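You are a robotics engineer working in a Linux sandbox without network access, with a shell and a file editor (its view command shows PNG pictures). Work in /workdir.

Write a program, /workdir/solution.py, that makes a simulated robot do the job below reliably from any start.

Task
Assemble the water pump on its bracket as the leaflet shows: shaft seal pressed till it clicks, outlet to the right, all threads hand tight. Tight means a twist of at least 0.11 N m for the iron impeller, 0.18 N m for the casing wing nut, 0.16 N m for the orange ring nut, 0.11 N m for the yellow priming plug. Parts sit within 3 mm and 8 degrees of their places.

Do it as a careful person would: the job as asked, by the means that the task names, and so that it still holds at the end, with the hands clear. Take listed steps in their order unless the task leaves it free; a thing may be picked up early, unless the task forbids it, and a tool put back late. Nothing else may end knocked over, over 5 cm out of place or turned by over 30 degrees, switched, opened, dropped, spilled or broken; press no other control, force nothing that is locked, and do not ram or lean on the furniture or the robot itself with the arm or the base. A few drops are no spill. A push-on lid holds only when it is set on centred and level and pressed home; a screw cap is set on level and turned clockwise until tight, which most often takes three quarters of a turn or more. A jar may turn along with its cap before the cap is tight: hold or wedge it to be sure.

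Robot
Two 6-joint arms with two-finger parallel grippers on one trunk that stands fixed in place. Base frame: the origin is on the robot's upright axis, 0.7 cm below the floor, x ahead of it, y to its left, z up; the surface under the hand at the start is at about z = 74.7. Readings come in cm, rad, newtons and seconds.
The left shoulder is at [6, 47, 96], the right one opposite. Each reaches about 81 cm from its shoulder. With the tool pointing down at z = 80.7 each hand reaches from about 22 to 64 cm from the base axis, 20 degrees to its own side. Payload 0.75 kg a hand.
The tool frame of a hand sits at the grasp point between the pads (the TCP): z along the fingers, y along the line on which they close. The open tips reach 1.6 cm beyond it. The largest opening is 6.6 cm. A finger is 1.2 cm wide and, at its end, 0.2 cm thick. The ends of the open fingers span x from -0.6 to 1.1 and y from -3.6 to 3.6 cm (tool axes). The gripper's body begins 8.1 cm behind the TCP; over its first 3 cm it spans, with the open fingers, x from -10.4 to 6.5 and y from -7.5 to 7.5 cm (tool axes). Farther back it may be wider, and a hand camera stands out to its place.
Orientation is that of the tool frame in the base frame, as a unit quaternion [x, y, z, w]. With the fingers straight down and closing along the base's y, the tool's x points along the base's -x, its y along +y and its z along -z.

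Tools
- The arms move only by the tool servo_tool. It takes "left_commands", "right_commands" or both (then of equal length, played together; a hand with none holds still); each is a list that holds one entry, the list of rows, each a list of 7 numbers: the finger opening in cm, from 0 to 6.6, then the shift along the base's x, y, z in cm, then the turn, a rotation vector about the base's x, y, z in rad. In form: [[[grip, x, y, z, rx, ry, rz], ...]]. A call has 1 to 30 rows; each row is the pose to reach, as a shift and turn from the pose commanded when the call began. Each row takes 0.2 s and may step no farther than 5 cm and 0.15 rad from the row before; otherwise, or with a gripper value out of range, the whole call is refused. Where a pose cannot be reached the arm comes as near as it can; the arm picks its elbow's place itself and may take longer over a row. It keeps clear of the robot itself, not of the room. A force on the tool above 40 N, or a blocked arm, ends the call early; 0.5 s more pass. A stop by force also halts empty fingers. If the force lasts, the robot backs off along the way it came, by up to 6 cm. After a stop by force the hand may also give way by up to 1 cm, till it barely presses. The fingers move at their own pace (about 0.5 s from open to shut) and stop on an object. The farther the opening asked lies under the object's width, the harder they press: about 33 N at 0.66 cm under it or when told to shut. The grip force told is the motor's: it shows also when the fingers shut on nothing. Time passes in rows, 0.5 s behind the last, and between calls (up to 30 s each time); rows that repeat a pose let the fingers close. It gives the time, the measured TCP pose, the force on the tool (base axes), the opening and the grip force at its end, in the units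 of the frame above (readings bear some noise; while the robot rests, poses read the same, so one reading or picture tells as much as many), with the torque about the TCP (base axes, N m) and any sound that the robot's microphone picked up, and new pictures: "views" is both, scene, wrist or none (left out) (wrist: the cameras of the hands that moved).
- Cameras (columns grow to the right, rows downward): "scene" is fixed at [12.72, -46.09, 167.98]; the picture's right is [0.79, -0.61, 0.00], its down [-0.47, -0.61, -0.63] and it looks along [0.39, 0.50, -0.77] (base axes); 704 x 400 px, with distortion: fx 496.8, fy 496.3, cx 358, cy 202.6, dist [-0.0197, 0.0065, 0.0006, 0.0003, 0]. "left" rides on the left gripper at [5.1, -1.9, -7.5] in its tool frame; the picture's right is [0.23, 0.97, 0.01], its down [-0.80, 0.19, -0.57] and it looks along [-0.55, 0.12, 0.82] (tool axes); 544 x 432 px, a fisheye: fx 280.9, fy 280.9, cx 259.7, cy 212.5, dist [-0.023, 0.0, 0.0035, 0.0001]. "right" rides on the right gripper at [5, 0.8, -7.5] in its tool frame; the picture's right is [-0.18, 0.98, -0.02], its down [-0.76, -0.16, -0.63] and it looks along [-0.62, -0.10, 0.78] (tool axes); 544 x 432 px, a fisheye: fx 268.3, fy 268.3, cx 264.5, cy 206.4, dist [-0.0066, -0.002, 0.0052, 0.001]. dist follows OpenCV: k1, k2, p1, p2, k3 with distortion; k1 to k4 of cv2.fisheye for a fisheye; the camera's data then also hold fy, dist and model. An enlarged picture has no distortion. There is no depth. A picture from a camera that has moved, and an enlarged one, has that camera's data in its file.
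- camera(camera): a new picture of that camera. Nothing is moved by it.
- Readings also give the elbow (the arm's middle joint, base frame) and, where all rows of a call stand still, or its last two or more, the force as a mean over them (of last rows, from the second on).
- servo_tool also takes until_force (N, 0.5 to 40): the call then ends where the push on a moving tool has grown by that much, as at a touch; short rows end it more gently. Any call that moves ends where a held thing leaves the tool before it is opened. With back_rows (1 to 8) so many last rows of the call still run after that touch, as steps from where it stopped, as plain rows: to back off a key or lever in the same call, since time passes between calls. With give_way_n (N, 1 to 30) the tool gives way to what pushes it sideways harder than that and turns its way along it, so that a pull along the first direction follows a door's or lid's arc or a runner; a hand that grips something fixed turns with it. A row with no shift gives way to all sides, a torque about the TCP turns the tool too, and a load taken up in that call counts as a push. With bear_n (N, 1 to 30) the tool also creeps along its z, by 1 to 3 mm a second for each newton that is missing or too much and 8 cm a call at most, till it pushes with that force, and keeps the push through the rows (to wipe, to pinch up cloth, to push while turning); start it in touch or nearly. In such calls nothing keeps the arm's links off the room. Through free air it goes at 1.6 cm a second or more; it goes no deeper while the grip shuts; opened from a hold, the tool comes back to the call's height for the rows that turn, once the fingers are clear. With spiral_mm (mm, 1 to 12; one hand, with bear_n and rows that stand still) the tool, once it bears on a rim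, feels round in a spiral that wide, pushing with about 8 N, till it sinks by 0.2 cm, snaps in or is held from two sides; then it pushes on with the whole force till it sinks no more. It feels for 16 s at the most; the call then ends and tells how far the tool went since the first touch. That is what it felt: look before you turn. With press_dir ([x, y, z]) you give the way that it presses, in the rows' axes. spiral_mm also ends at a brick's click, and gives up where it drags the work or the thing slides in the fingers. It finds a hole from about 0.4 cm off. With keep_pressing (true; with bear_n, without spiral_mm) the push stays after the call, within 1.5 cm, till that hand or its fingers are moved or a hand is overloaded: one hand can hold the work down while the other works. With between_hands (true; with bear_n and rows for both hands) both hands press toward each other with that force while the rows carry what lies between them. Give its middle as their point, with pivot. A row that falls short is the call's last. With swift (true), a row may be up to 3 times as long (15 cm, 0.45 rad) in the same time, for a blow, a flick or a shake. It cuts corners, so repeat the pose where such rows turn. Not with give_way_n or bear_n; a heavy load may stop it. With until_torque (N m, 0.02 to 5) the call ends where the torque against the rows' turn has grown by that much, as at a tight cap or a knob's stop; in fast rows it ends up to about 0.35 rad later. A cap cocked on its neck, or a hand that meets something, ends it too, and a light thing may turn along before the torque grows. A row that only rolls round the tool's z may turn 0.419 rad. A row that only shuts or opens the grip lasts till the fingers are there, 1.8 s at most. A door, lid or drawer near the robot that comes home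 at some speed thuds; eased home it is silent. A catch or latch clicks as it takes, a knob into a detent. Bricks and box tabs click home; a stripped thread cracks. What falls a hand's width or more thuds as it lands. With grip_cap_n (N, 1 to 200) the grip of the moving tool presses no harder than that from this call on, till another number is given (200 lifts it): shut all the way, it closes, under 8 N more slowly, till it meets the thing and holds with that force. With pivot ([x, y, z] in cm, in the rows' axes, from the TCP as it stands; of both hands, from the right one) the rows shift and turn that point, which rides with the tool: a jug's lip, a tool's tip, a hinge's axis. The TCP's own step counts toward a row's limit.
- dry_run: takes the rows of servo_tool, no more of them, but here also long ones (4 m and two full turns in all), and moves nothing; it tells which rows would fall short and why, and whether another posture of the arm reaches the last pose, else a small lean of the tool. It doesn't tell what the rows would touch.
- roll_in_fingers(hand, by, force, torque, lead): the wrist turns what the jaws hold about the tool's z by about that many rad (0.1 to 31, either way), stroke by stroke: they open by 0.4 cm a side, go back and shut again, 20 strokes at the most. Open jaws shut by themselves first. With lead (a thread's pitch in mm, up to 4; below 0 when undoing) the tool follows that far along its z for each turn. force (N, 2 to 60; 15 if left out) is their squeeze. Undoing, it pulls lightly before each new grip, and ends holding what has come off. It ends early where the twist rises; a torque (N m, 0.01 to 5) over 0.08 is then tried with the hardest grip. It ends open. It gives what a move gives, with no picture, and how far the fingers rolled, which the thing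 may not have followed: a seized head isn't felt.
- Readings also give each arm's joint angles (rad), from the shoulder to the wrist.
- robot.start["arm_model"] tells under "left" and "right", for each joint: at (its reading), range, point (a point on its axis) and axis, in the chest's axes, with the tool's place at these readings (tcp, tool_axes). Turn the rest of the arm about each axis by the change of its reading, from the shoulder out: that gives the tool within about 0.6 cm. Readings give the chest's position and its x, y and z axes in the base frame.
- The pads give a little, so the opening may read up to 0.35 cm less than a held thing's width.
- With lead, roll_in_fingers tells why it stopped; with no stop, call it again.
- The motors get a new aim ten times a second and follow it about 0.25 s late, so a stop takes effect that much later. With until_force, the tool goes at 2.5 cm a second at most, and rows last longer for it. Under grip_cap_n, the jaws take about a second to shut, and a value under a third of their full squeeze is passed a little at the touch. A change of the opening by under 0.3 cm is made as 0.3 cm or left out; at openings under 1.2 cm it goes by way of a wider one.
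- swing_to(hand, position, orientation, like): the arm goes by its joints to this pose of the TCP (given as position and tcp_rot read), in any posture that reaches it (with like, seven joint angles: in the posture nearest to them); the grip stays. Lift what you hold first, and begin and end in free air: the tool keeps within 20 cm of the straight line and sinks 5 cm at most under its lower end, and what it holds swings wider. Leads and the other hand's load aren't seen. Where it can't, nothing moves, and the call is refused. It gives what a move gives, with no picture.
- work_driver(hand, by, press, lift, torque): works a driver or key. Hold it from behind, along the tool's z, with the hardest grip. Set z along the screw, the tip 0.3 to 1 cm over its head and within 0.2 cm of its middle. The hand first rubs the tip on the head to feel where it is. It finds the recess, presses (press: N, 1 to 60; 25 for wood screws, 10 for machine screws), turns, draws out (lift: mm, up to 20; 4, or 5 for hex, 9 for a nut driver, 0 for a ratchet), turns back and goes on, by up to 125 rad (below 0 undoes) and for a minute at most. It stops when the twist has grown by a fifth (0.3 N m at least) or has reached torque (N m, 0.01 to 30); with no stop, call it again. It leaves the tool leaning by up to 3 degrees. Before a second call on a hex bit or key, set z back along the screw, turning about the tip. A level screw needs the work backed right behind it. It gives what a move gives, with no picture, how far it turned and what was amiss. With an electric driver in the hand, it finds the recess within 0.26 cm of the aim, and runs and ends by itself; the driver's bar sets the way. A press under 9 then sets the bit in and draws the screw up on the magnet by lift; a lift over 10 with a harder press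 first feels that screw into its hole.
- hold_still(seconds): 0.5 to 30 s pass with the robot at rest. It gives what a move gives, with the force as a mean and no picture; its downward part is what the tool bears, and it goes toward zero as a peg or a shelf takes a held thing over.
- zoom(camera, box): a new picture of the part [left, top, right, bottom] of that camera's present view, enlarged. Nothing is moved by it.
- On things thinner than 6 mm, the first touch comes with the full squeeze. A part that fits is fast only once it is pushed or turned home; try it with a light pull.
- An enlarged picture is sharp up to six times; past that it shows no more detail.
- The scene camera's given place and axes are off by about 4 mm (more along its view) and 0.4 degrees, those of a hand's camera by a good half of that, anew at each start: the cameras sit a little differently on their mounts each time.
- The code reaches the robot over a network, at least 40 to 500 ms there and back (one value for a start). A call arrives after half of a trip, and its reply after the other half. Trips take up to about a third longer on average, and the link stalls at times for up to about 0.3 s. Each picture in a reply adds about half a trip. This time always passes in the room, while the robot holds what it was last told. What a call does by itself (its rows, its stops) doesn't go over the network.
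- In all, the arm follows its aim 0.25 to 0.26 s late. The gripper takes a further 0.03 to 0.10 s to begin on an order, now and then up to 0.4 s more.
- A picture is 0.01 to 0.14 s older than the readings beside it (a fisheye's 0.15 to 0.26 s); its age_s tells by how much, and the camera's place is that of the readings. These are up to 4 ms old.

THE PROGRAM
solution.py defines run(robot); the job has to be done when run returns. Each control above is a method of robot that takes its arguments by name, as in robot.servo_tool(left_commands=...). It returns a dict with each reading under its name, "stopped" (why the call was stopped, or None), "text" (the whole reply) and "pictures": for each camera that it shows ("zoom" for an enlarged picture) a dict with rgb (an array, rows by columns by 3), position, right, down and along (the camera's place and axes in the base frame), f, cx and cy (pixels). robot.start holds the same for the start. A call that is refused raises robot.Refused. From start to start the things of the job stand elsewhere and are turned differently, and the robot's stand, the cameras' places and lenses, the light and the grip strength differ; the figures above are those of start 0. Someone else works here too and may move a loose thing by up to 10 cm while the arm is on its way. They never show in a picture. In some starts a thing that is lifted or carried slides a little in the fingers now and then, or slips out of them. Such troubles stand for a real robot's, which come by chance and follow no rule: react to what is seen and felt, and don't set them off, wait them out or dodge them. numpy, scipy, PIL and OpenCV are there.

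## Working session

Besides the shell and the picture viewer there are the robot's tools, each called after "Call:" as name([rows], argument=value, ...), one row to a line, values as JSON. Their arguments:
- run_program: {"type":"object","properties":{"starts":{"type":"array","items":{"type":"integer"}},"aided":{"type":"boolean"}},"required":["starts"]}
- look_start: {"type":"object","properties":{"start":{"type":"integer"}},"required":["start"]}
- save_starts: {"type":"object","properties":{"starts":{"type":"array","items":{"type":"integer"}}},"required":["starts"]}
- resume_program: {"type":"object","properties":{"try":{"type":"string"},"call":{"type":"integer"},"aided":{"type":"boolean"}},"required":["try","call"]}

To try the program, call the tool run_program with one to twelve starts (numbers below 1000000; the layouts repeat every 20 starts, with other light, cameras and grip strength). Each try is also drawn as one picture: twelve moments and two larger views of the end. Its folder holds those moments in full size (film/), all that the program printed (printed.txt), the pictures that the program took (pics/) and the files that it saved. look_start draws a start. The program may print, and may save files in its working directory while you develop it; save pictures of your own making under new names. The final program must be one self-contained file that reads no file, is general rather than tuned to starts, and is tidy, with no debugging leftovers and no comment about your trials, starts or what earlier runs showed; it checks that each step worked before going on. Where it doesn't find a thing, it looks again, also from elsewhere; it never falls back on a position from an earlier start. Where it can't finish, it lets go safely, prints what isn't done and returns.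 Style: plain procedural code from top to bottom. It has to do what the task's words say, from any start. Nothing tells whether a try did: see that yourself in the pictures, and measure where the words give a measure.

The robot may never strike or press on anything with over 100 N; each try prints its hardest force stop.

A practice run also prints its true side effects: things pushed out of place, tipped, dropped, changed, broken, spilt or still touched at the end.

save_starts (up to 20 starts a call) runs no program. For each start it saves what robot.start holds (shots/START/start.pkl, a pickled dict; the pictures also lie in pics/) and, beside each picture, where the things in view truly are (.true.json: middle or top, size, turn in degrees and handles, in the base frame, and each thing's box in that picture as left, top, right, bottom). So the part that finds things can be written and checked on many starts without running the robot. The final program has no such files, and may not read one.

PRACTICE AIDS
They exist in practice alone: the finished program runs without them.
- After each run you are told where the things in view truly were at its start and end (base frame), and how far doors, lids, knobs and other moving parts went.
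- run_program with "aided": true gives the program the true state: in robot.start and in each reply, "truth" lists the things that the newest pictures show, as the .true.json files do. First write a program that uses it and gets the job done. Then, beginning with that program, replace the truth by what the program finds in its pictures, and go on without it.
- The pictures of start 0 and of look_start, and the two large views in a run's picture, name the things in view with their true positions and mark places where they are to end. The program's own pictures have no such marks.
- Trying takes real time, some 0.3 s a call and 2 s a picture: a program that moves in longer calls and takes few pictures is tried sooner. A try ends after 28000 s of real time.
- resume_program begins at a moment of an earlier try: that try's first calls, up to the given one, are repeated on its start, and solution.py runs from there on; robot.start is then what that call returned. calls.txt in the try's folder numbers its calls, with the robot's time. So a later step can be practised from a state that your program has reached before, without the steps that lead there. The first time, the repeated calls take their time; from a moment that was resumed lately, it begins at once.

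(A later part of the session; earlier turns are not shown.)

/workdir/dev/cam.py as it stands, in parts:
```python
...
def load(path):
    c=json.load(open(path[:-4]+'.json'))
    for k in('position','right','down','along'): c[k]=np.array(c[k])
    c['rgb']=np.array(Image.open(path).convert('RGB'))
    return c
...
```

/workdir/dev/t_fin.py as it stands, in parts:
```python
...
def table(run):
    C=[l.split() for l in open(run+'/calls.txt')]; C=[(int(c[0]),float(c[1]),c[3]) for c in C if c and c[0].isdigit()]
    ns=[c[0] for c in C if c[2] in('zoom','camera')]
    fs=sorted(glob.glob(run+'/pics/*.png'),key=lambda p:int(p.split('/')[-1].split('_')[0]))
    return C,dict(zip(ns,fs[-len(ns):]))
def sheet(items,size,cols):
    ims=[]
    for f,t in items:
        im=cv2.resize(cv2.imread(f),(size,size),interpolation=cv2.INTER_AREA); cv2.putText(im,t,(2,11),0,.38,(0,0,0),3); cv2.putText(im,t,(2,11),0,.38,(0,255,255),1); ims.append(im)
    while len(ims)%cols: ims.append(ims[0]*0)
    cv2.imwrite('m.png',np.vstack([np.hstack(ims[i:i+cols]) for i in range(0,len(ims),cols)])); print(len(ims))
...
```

View /workdir/dev/m.png

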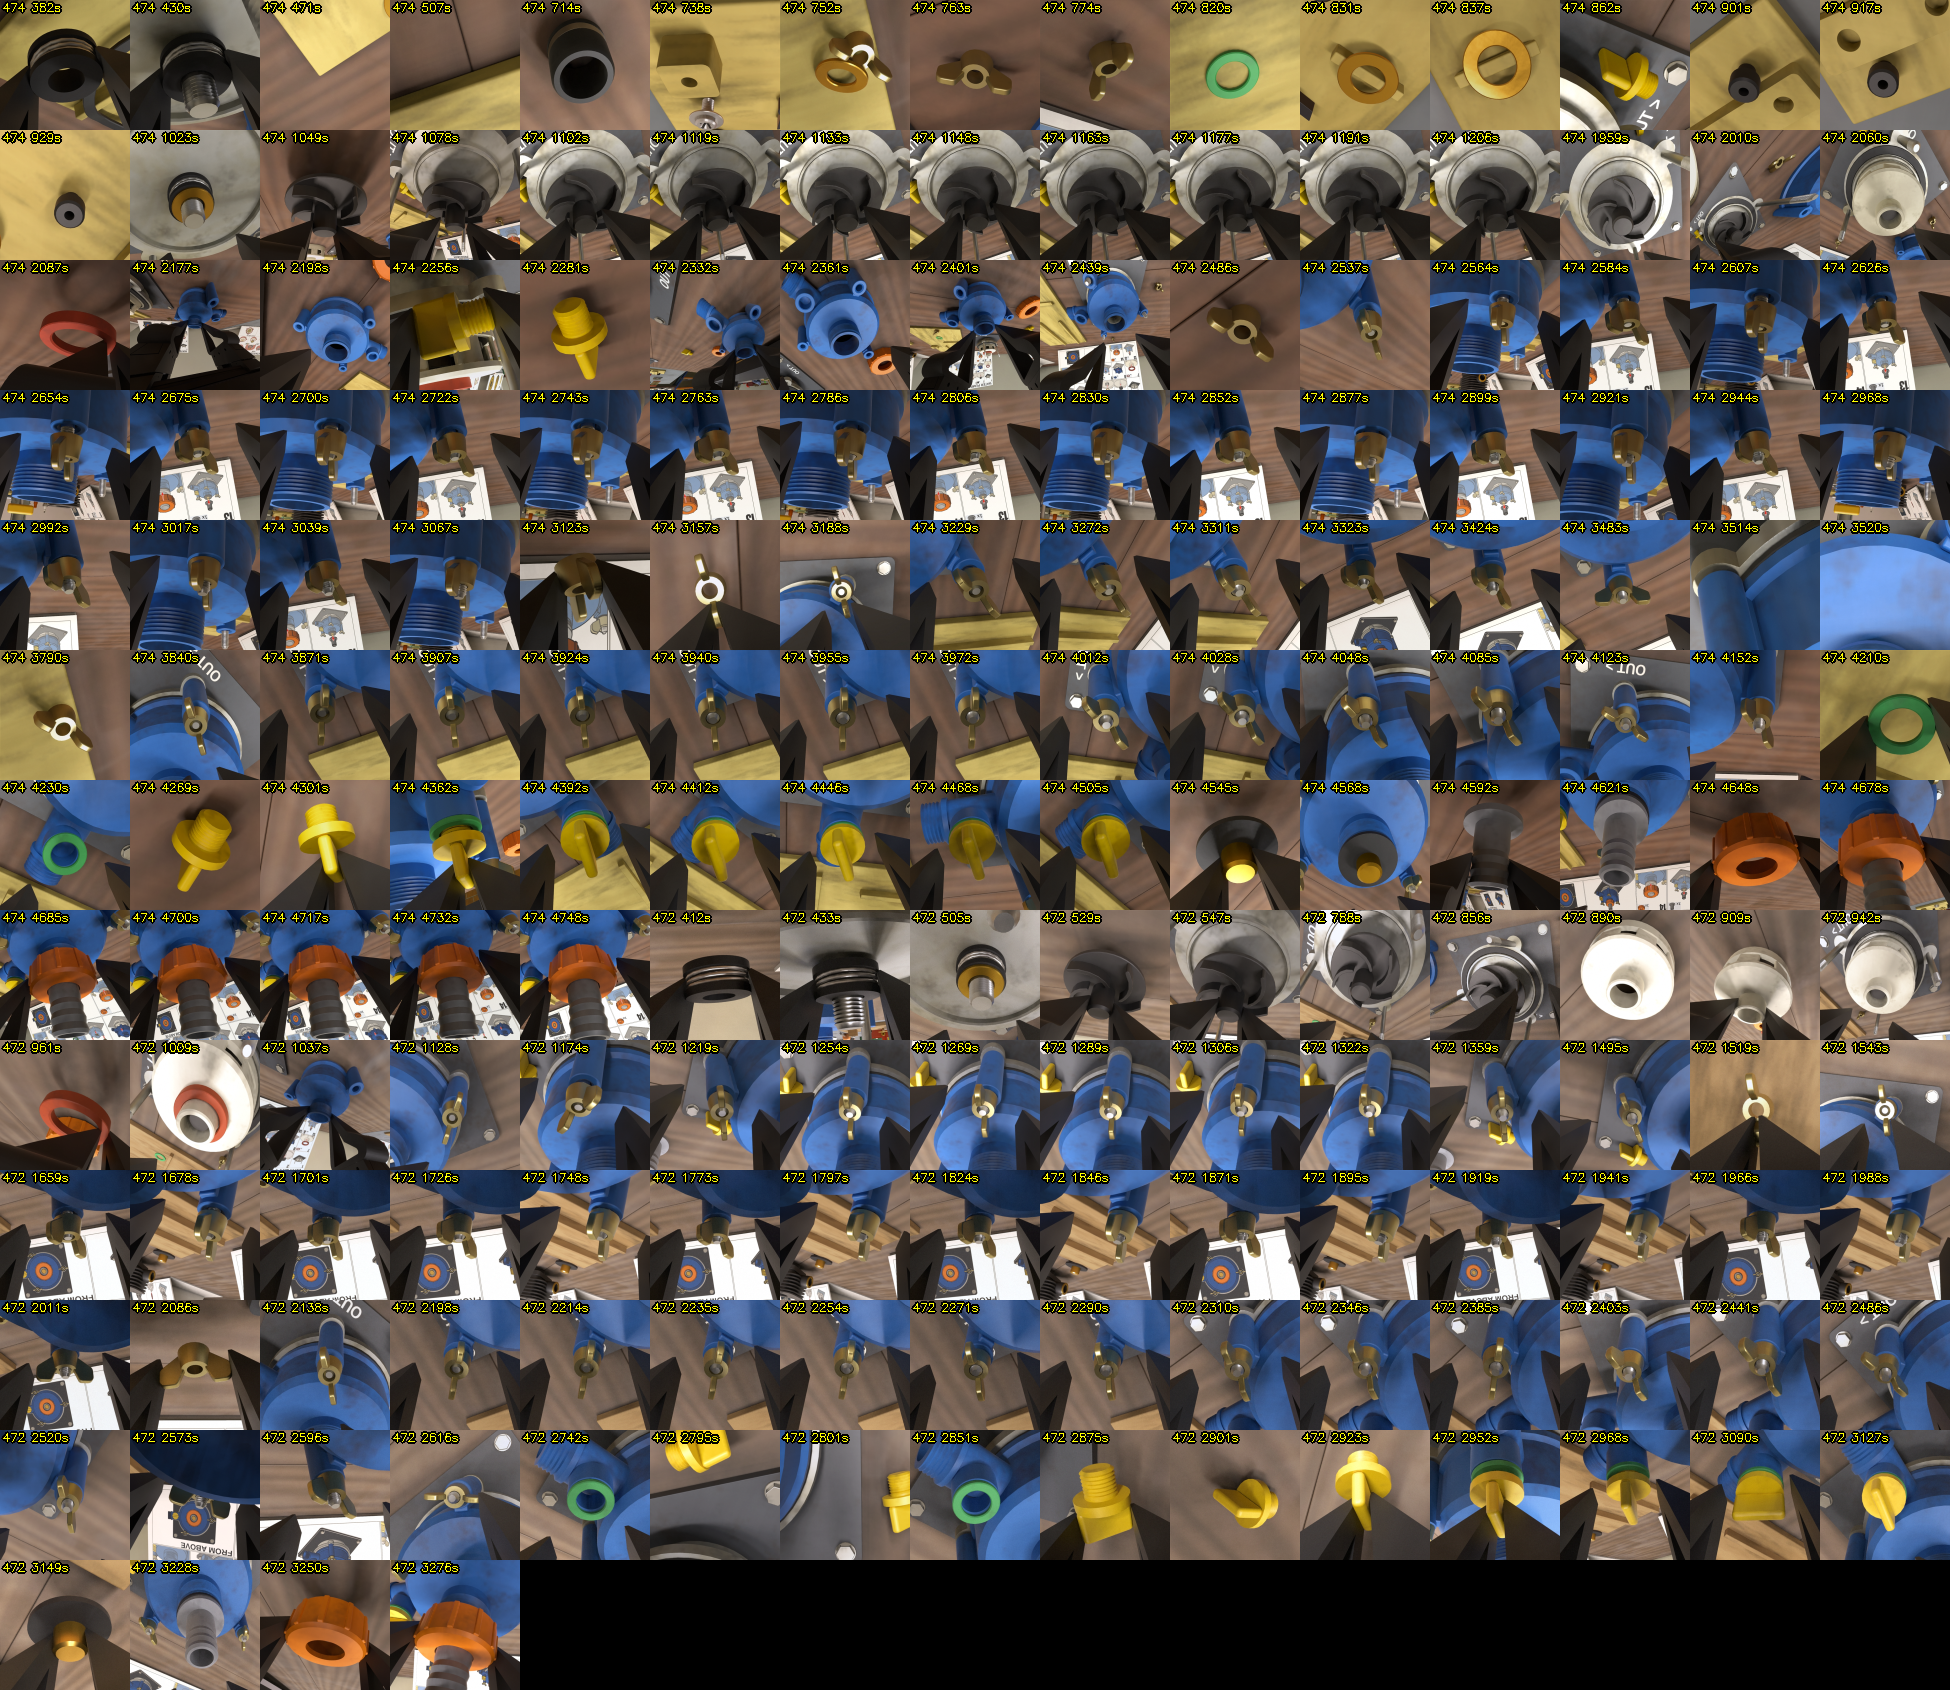

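```bash
cd /workdir; cmp solution.py dev/final_046.py && echo same; wc solution.py; cd dev; cat t_fin.py; ls ..; ls ../tries 2>/dev/null | tail -15
```

```text
same
  2220  14719 116076 solution.py
import cv2,glob,sys,numpy as np
def table(run):
    C=[l.split() for l in open(run+'/calls.txt')]; C=[(int(c[0]),float(c[1]),c[3]) for c in C if c and c[0].isdigit()]
    ns=[c[0] for c in C if c[2] in('zoom','camera')]
    fs=sorted(glob.glob(run+'/pics/*.png'),key=lambda p:int(p.split('/')[-1].split('_')[0]))
    return C,dict(zip(ns,fs[-len(ns):]))
def sheet(items,size,cols):
    ims=[]
    for f,t in items:
        im=cv2.resize(cv2.imread(f),(size,size),interpolation=cv2.INTER_AREA); cv2.putText(im,t,(2,11),0,.38,(0,0,0),3); cv2.putText(im,t,(2,11),0,.38,(0,255,255),1); ims.append(im)
    while len(ims)%cols: ims.append(ims[0]*0)
    cv2.imwrite('m.png',np.vstack([np.hstack(ims[i:i+cols]) for i in range(0,len(ims),cols)])); print(len(ims))
if __name__=='__main__':
    items=[]
    for r in sys.argv[3:]:
        run='/workdir/runs/'+r.split('=')[0].replace(':','_start'); C,P=table(run)
        if '=' in r:
            for w in r.split('=')[1].split(','):
                a,b=map(float,(w+'-'+w).split('-')[:2]); items+=[(P[n],f'{run[-3:]} {n} {t:.0f}s') for n,t,k in C if n in P and a<=t<=b+1]
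        else:
            items+=[(P[n],f'{run[-3:]} {t:.0f}s') for (n,t,k),nx in zip(C,C[1:]) if k=='zoom' and n>200 and nx[1]-t>4.6]
    sheet(items,int(sys.argv[1]),int(sys.argv[2]))
__pycache__
dev
pics
runs
shots
solution.py
start0
```

```bash
cd /workdir/dev; python3 t_fin.py 240 6 046:474=2080-2160 046:472=3130-3200
```

```text
18
```

View /workdir/dev/m.png

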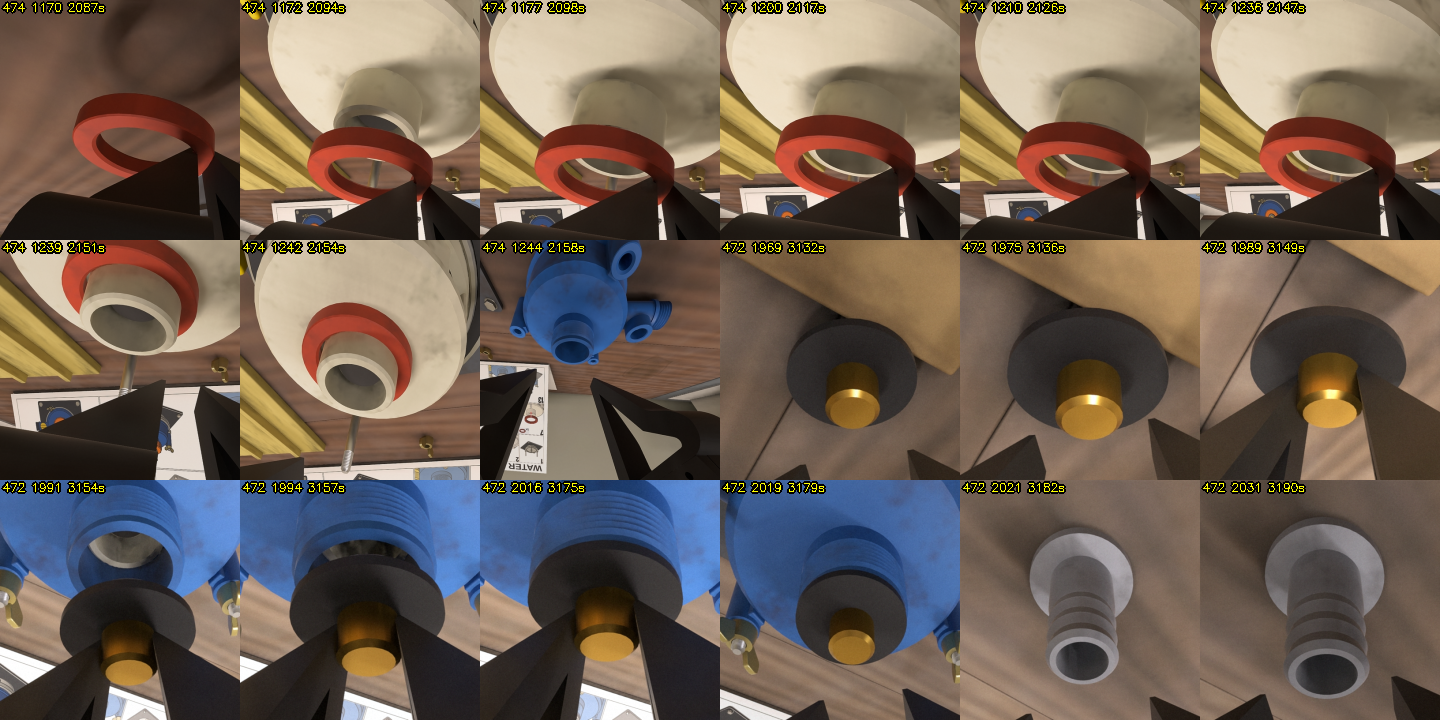

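```bash
cd /workdir/dev; python3 t_fin.py 130 12 046:460 046:462
```

```text
216
```

View /workdir/dev/m.png

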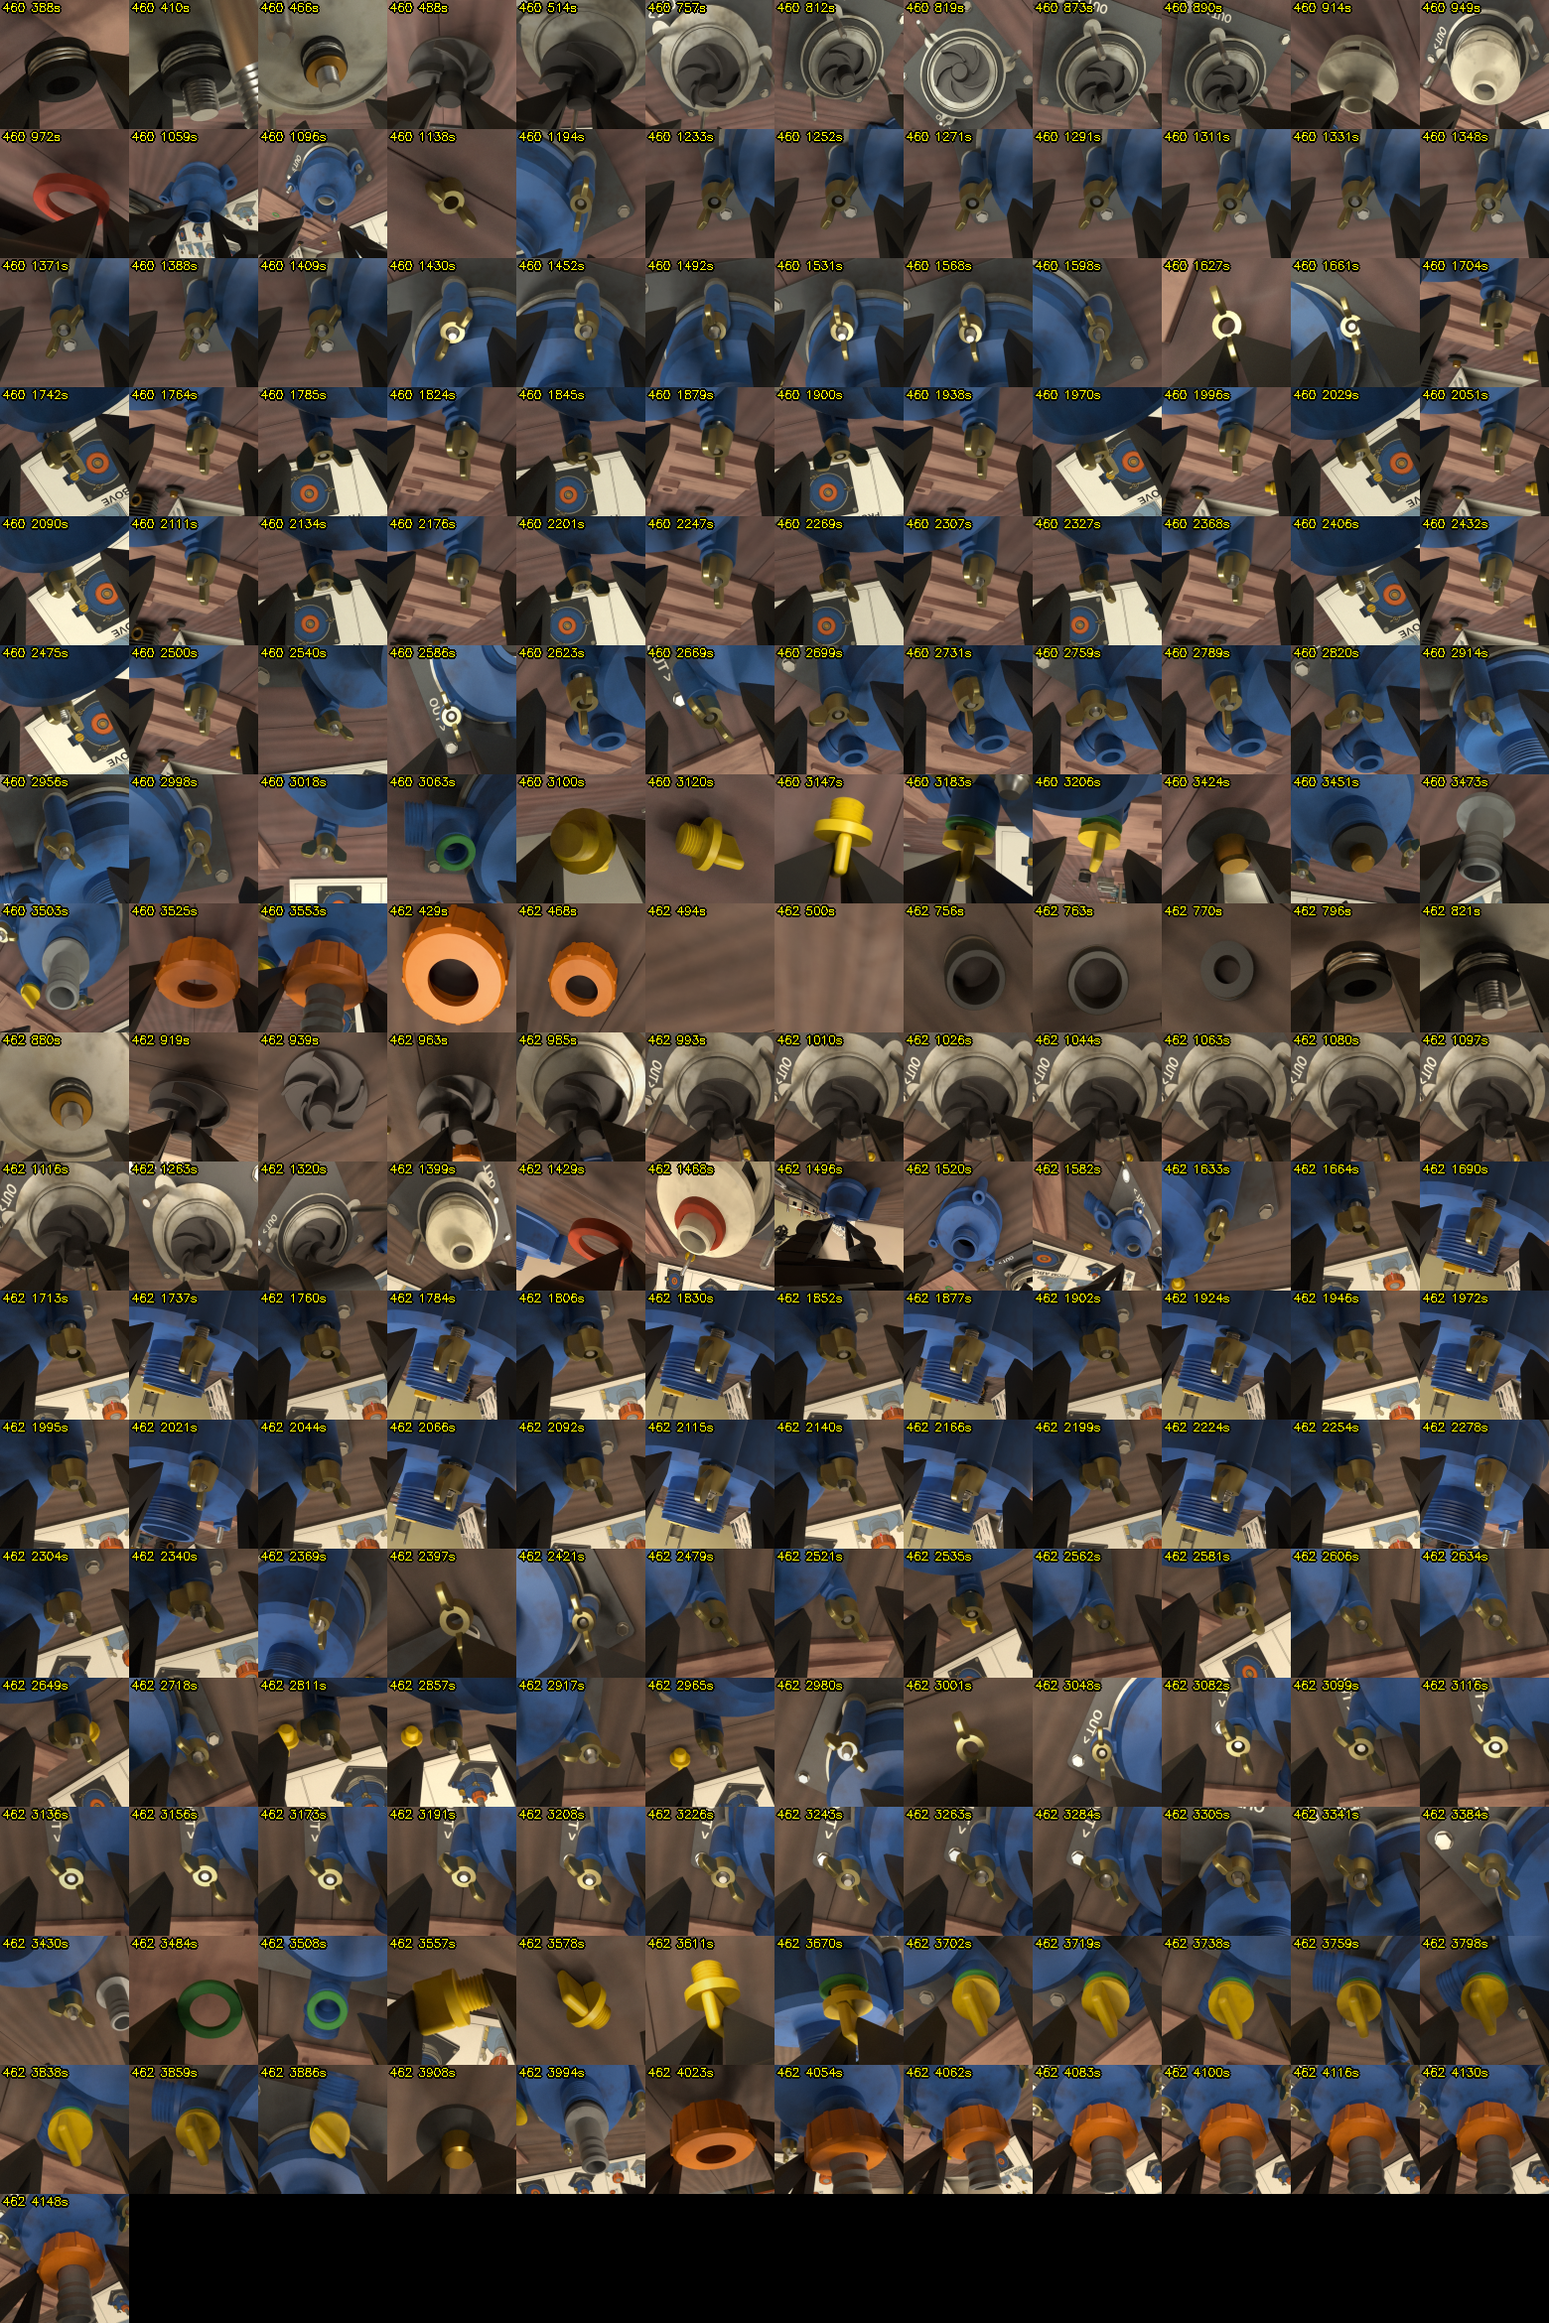

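```bash
cd /workdir/dev; cat > t_fin2.py <<'E'
import cv2,sys,numpy as np
from t_fin import table,sheet
items=[]
for s in (460,462,464,465,467,469,470,472,474,478):
    run=f'/workdir/runs/046_start{s}'; C,P=table(run)
    Z=[(n,t) for n,t,k in C if k=='zoom' and n>200 and n in P]
    F=[]
    for n,t in Z:
        im=cv2.resize(cv2.imread(P[n]),(64,64),interpolation=cv2.INTER_AREA)
        h,sa,v=[x.astype(int) for x in cv2.split(cv2.cvtColor(im,cv2.COLOR_BGR2HSV))]
        mid=np.zeros((64,64),bool); mid[16:48,16:48]=1
        red=((h<8)|(h>172))&(sa>150)&(v>60)
        blue=(h>98)&(h<120)&(sa>90)&(v>30)
        cream=(h>10)&(h<45)&(sa<110)&(v>110)
        brass=(h>12)&(h<26)&(sa>160)&(v>60)
        dark=(sa<90)&(v<95)
        F.append((red[mid].mean(),blue.mean(),cream.mean(),brass[mid].mean(),dark[mid].mean()))
    F=np.array(F)
    np.save(f'F{s}.npy',np.c_[np.array(Z),F])
    r=[i for i in range(len(Z)) if F[i,0]>.1 and F[i,2]>.25 and F[i,1]<.05]
    first_blue=[i for i in range(len(Z)) if i>(r[0] if r else 0) and F[i,1]>.1]
    r=[i for i in r if Z[i][1]<Z[-1][1]-1000]
    ring=r[-1] if r else None
    sh=[i for i in range(ring or len(Z)) if F[i,3]>.06 and F[i,2]>.2]
    va=[i for i in range(len(Z)) if Z[i][1]>Z[-1][1]-600 and F[i,1]>.3 and F[i,3]>.04 and F[i,4]>.15]
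    for name,i in (('shim',sh[-1] if sh else None),('ring',ring),('valve',va[-1] if va else None)):
        if i is None: i=0; name+='?'
        items.append((P[Z[i][0]],f'{s} {name} {Z[i][1]:.0f}s'))
sheet(items,240,6)
E
python3 t_fin2.py
```

```text
30
```

View /workdir/dev/m.png

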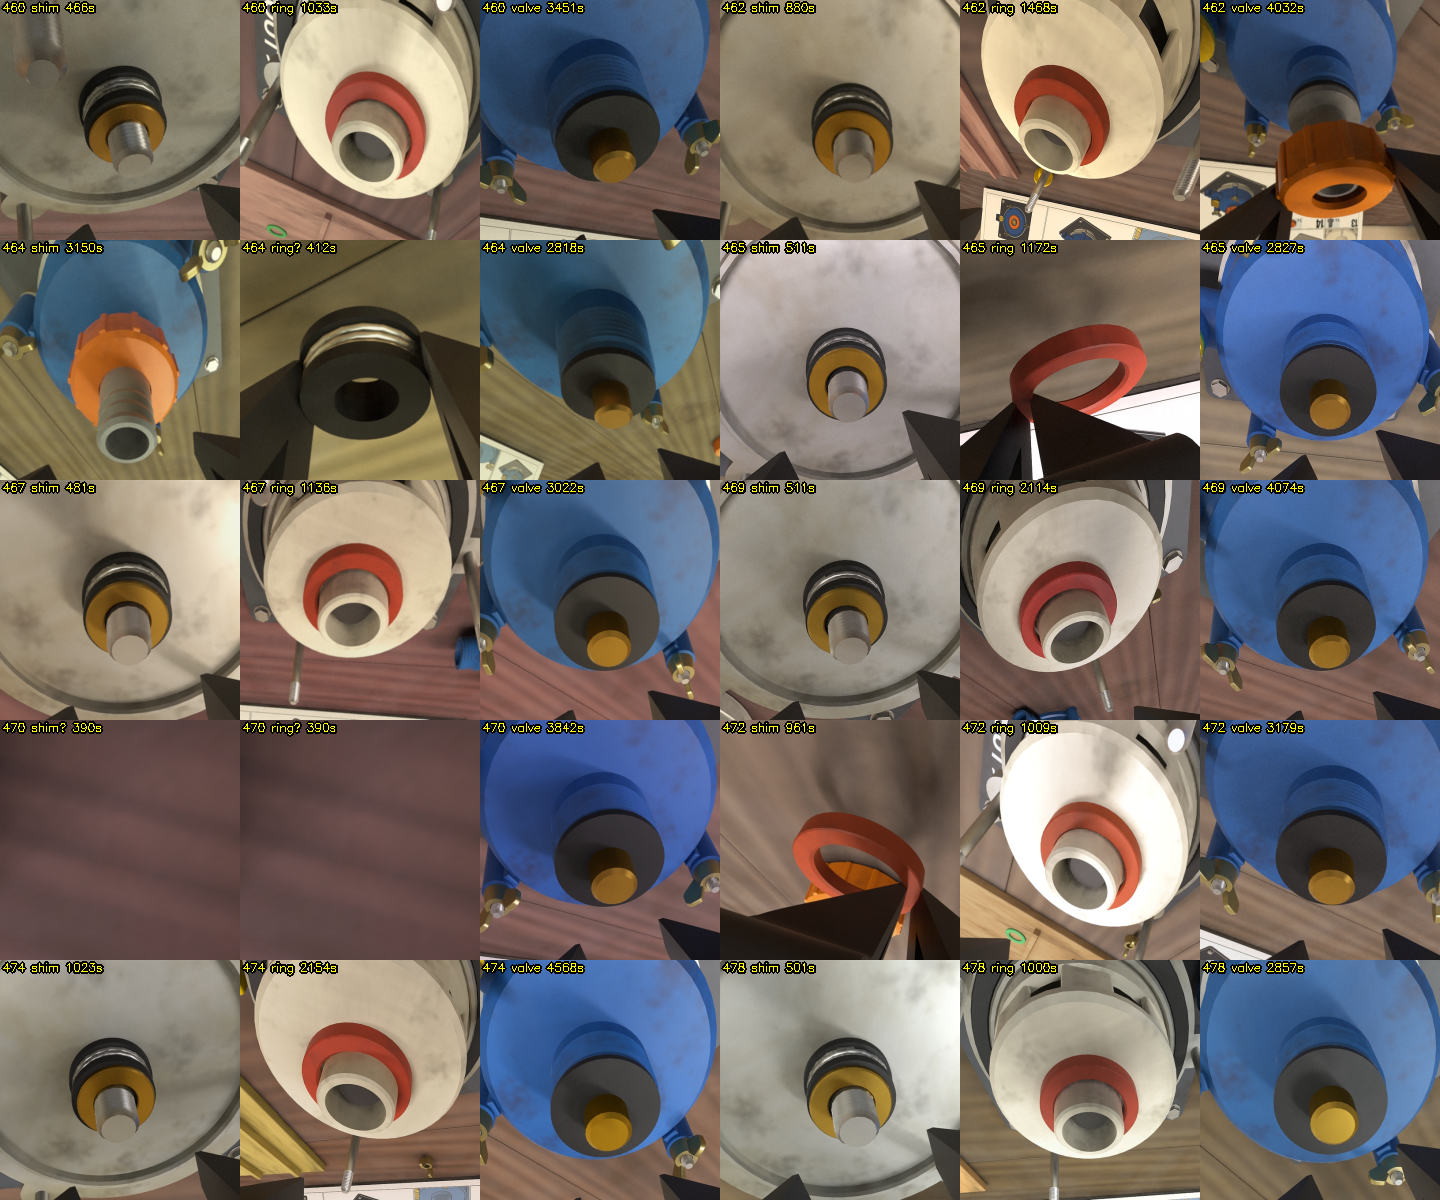

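```bash
cd /workdir; cmp solution.py dev/final_046.py && echo same; cd dev; cat > t_fin3.py <<'E'
import numpy as np
from t_fin import table,sheet
items=[]
for s in (464,465,470):
    C,P=table(f'/workdir/runs/046_start{s}'); F=np.load(f'F{s}.npy')
    blue=F[:,3]>.08
    b=next(i for i in range(len(F)) if blue[i] and blue[i:i+10].sum()>=8)
    for i in range(b-5,b+1): items.append((P[int(F[i,0])],f'{s} {F[i,1]:.0f}s'))
    sh=[i for i in range(b-8) if F[i,5]>.05][-6:]
    sh=[sh[0] if sh else 0]*(6-len(sh))+sh
    for i in sh: items.append((P[int(F[i,0])],f'{s} {F[i,1]:.0f}s'))
sheet(items,220,6)
E
python3 t_fin3.py
```

```text
same
36
```

View /workdir/dev/m.png

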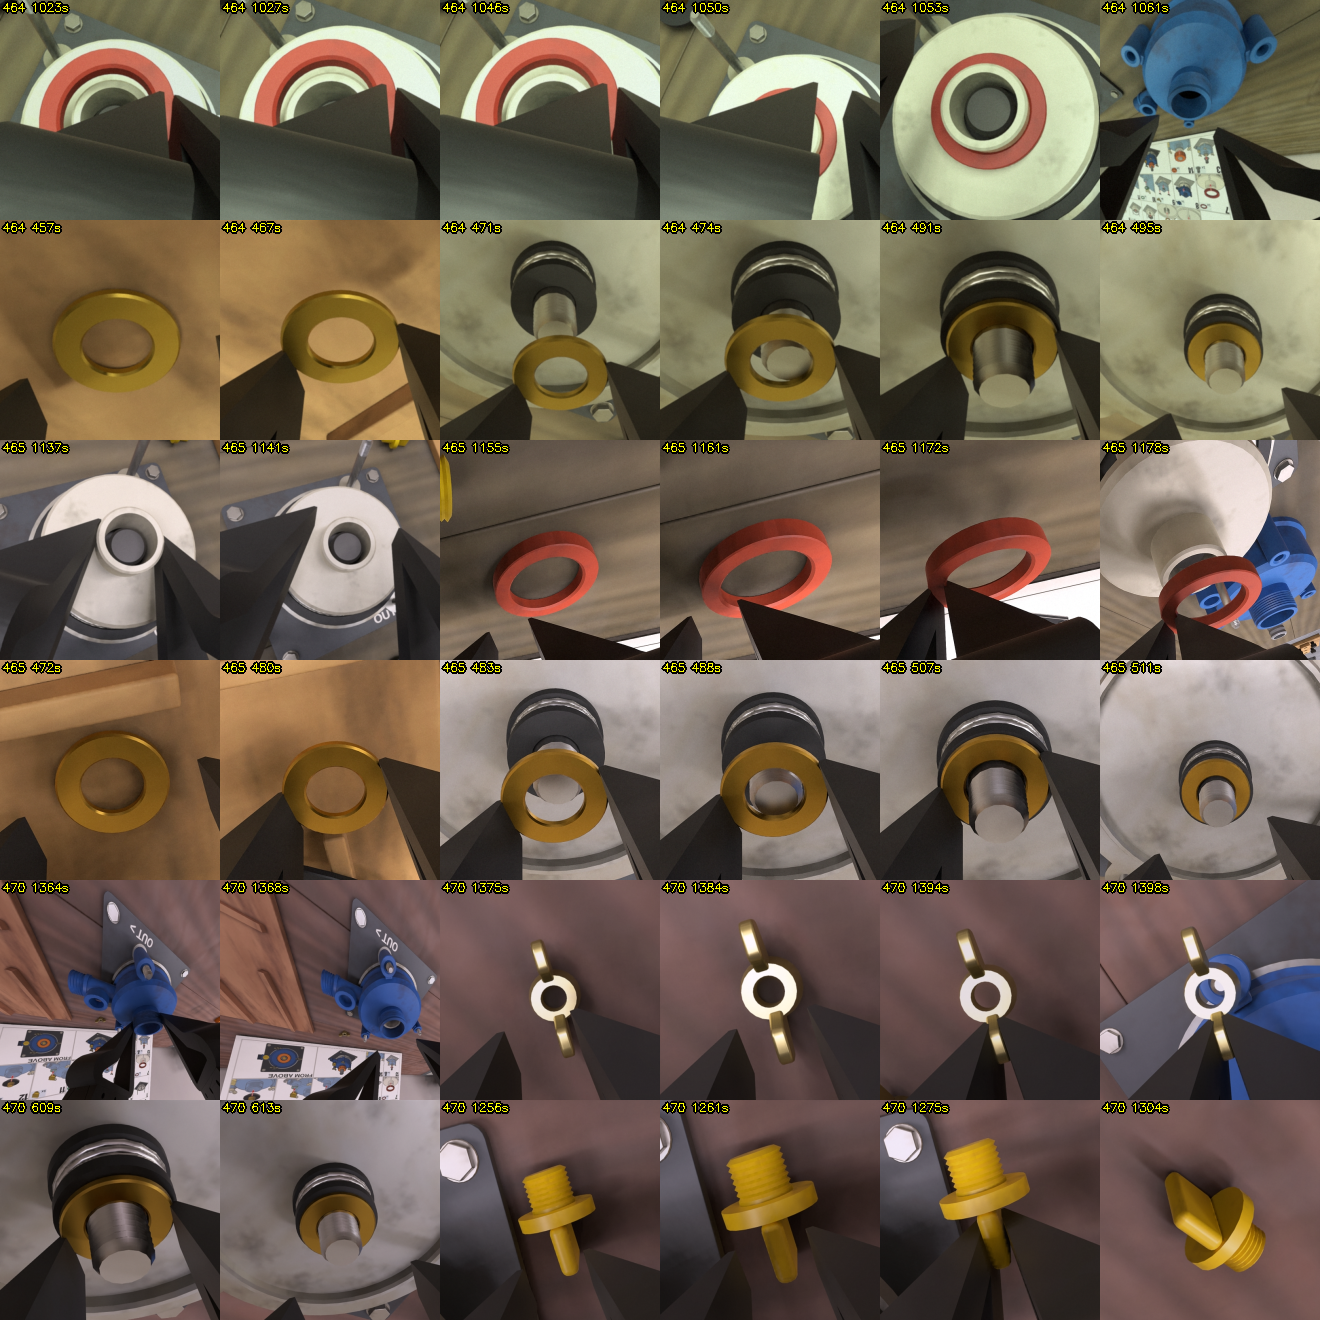

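```bash
cd /workdir/dev; python3 t_fin.py 220 6 046:465=1195-1250 046:470=1205-1255; cd ..; python3 -m py_compile solution.py && echo compiles; grep -nE "open\(|imwrite|truth|pickle|np\.(save|load)" solution.py; for s in 460 462 464 465 467 469 470 472 474 478; do echo "== $s"; cat runs/046_start$s/printed.txt; done
```

```text
12
compiles
== 460
Setback at 805 s: the gasket has slipped out
The pump is assembled.
== 462
Setback at 486 s: the seal is not where it was
The pump is assembled.
== 464
Setback at 1999 s: the wing nut 3 is not where it was
The pump is assembled.
== 465
Setback at 889 s: the diffuser is not where it was
The pump is assembled.
== 467
The pump is assembled.
== 469
Setback at 909 s: the gasket does not come up
Setback at 989 s: the gasket does not come up
Setback at 1066 s: the left arm has not got to its goal: out of reach
Setback at 1109 s: the left arm has not got to its goal: out of reach
Setback at 1297 s: the gasket does not sit in its place
Setback at 1326 s: the left arm has not got to its goal: out of reach
Setback at 1482 s: the gasket does not sit in its place
Setback at 1626 s: the gasket does not sit in its place
Setback at 1786 s: the gasket does not sit in its place
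Setback at 3622 s: the washer is not where it was
The pump is assembled.
== 470
Setback at 376 s: the seal is not where it was
Setback at 1006 s: the gasket has slipped out
Setback at 2706 s: the right arm has not got to its goal: out of reach
Setback at 3442 s: the washer has shifted
The pump is assembled.
== 472
Setback at 882 s: the diffuser does not come up
Setback at 2635 s: the fingers have missed the washer
Setback at 2657 s: the fingers have missed the washer
Setback at 2686 s: the fingers have missed the washer
Setback at 2787 s: the plug does not come up
The pump is assembled.
== 474
Setback at 458 s: the right arm has not got to its goal: stopped in row 6 (right hand): the held thing left the tool; the commanded pose is now the measured one
Setback at 2337 s: the casing has turned in the fingers
Setback at 3482 s: no grip reaches the wing nut 3
The pump is assembled.
== 478
The pump is assembled.
```

View /workdir/dev/m.png

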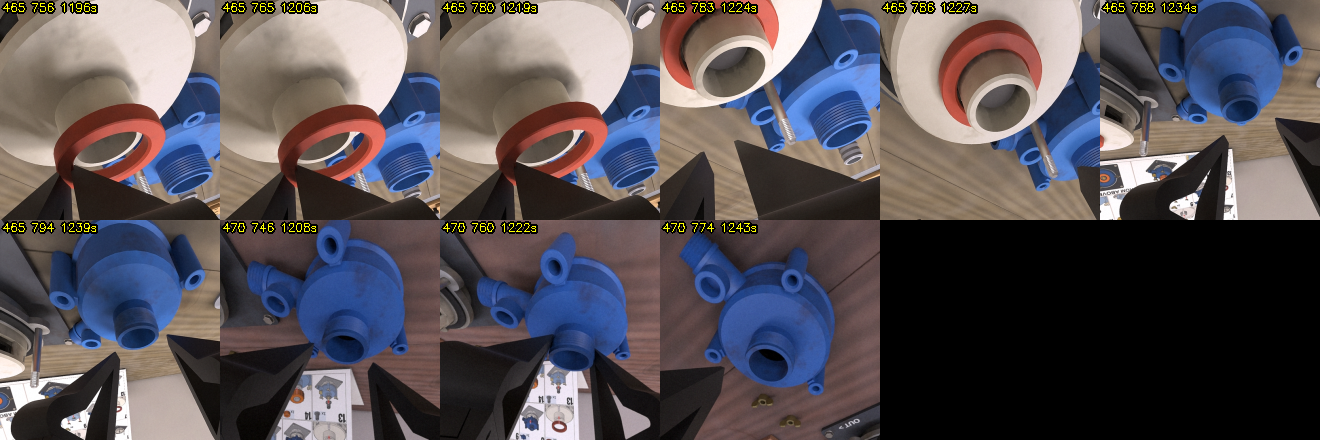

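```bash
cd /workdir/dev; python3 t_fin.py 240 5 046:470=1175-1204
```

```text
10
```

View /workdir/dev/m.png

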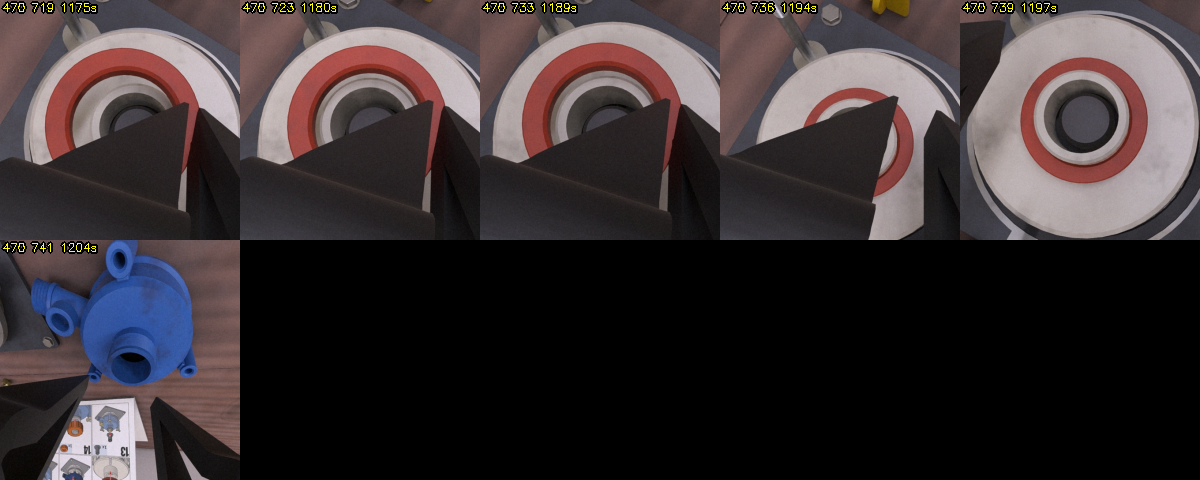

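```bash
cd /workdir; ls runs/046_start460 | head -20; ls runs | tail -14; ls shots | head -40; f=$(ls shots/*/pics/*scene*.true.json shots/*/*scene*.true.json 2>/dev/null | head -1); echo $f; head -c 1800 $f
```

```text
calls.txt
film
film.png
pics
printed.txt
solution.py
044_start323
045_start238
045_start330
045_start437
046_start460
046_start462
046_start464
046_start465
046_start467
046_start469
046_start470
046_start472
046_start474
046_start478
0
1
10
1000
1019
11
12
13
14
15
16
17
18
19
2
20
21
22
3
31
33
35
37
39
4
40
5
53
55
57
6
7
77
8
9
shots/0/pics/000_scene.true.json
{"time_s": 0.0, "things": [{"name": "brass shim", "centre": [49.9, -13.3, 76.5], "size": [2.2, 2.2, 0.2], "yaw": -85.0, "tilt": 0, "foot_top_z": [76.4, 76.6], "box": [400, 297, 410, 307]}, {"name": "cream diffuser", "centre": [32.5, 10.5, 77.1], "size": [8.1, 8.1, 4.9], "yaw": -14.0, "tilt": 0, "foot_top_z": [74.7, 79.6], "box": [251, 248, 289, 287]}, {"name": "red neck ring", "centre": [24.3, 22.1, 75.0], "corners": [[22.4, 21.4, 74.7], [25.2, 20.3, 74.7], [26.3, 22.6, 74.7], [23.6, 24.1, 74.7]], "top_z": 75.2, "box": [202, 245, 223, 262]}, {"name": "large casing gasket", "centre": [59.7, -16.6, 76.6], "size": [10.2, 10.2, 0.3], "yaw": -84.0, "tilt": 1, "foot_top_z": [76.2, 77.0], "box": [426, 265, 475, 309]}, {"name": "blue pump casing", "centre": [57.8, 22.4, 78.0], "size": [15.3, 11.3, 6.6], "yaw": -81.0, "tilt": 0, "foot_top_z": [74.7, 81.3], "box": [310, 158, 356, 198]}, {"name": "check valve", "centre": [66.8, -36.0, 75.8], "size": [3.9, 3.9, 2.2], "yaw": 68.0, "tilt": 0, "foot_top_z": [74.7, 76.9], "box": [534, 330, 555, 350]}, {"name": "grey hose tail", "centre": [55.2, 40.3, 76.9], "size": [3.9, 3.9, 4.3], "yaw": -66.0, "tilt": 0, "foot_top_z": [74.7, 79.0], "box": [280, 134, 294, 154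]}, {"name": "green plug washer", "centre": [46.4, -20.4, 75.8], "size": [2.2, 2.2, 0.2], "yaw": -61.0, "tilt": 0, "foot_top_z": [75.6, 75.9], "box": [409, 333, 420, 344]}, {"name": "shaft seal", "centre": [61.8, -25.5, 76.2], "size": [2.5, 2.5, 1.1], "yaw": 6.0, "tilt": 0, "foot_top_z": [75.6, 76.8], "box": [482, 307, 495, 320]}, {"name": "iron impeller", "centre": [42.5, 22.3, 76.0], "size": [6.6, 6.6, 2.6], "yaw": -14.0, "tilt": 0, "foot_top_z": [74.7, 77.2], "box": [268, 201, 290, 224]}, {"name": "casing wing nut", "centre": [36.0, -6.1, 75.4], "size": [2.8, 1.3, 1.5], "yaw": 
```

```bash
cd /workdir; python3 - <<'E'
import json,glob
for s in (0,20,40,1000,2,22,4,5,7,9,10,12,14,18):
    out=set()
    for f in glob.glob(f'shots/{s}/pics/*.true.json'):
        for t in json.load(open(f))['things']:
            if 'bracket' in t['name']: out.add((t['name'],tuple(t.get('centre',())),t.get('yaw')))
    print(s,out)
E
cd dev; python3 - <<'E'
import glob,cv2,numpy as np
from t_fin import table,sheet
items=[]
for s in (460,462,464,465,467,469,470,472,474,478):
    fs=sorted(glob.glob(f'/workdir/runs/046_start{s}/film/*')); print(s,[f.split('/')[-1] for f in fs[-3:]],cv2.imread(fs[-1]).shape)
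E
```

```text
0 set()
20 set()
40 set()
1000 set()
2 set()
22 set()
4 set()
5 set()
7 set()
9 set()
10 set()
12 set()
14 set()
18 set()
460 ['09_2854s.png', '10_3339s.png', '11_3731s.png'] (400, 640, 3)
462 ['09_3123s.png', '10_3649s.png', '11_4209s.png'] (400, 640, 3)
464 ['09_2205s.png', '10_2858s.png', '11_3158s.png'] (400, 640, 3)
465 ['09_2441s.png', '10_2707s.png', '11_3066s.png'] (400, 640, 3)
467 ['09_2728s.png', '10_3027s.png', '11_3379s.png'] (400, 640, 3)
469 ['09_3269s.png', '10_4024s.png', '11_4509s.png'] (400, 640, 3)
470 ['09_3249s.png', '10_3805s.png', '11_4223s.png'] (400, 640, 3)
472 ['09_2693s.png', '10_2987s.png', '11_3480s.png'] (400, 640, 3)
474 ['09_3558s.png', '10_4164s.png', '11_4835s.png'] (400, 640, 3)
478 ['09_2581s.png', '10_2862s.png', '11_3191s.png'] (400, 640, 3)
```

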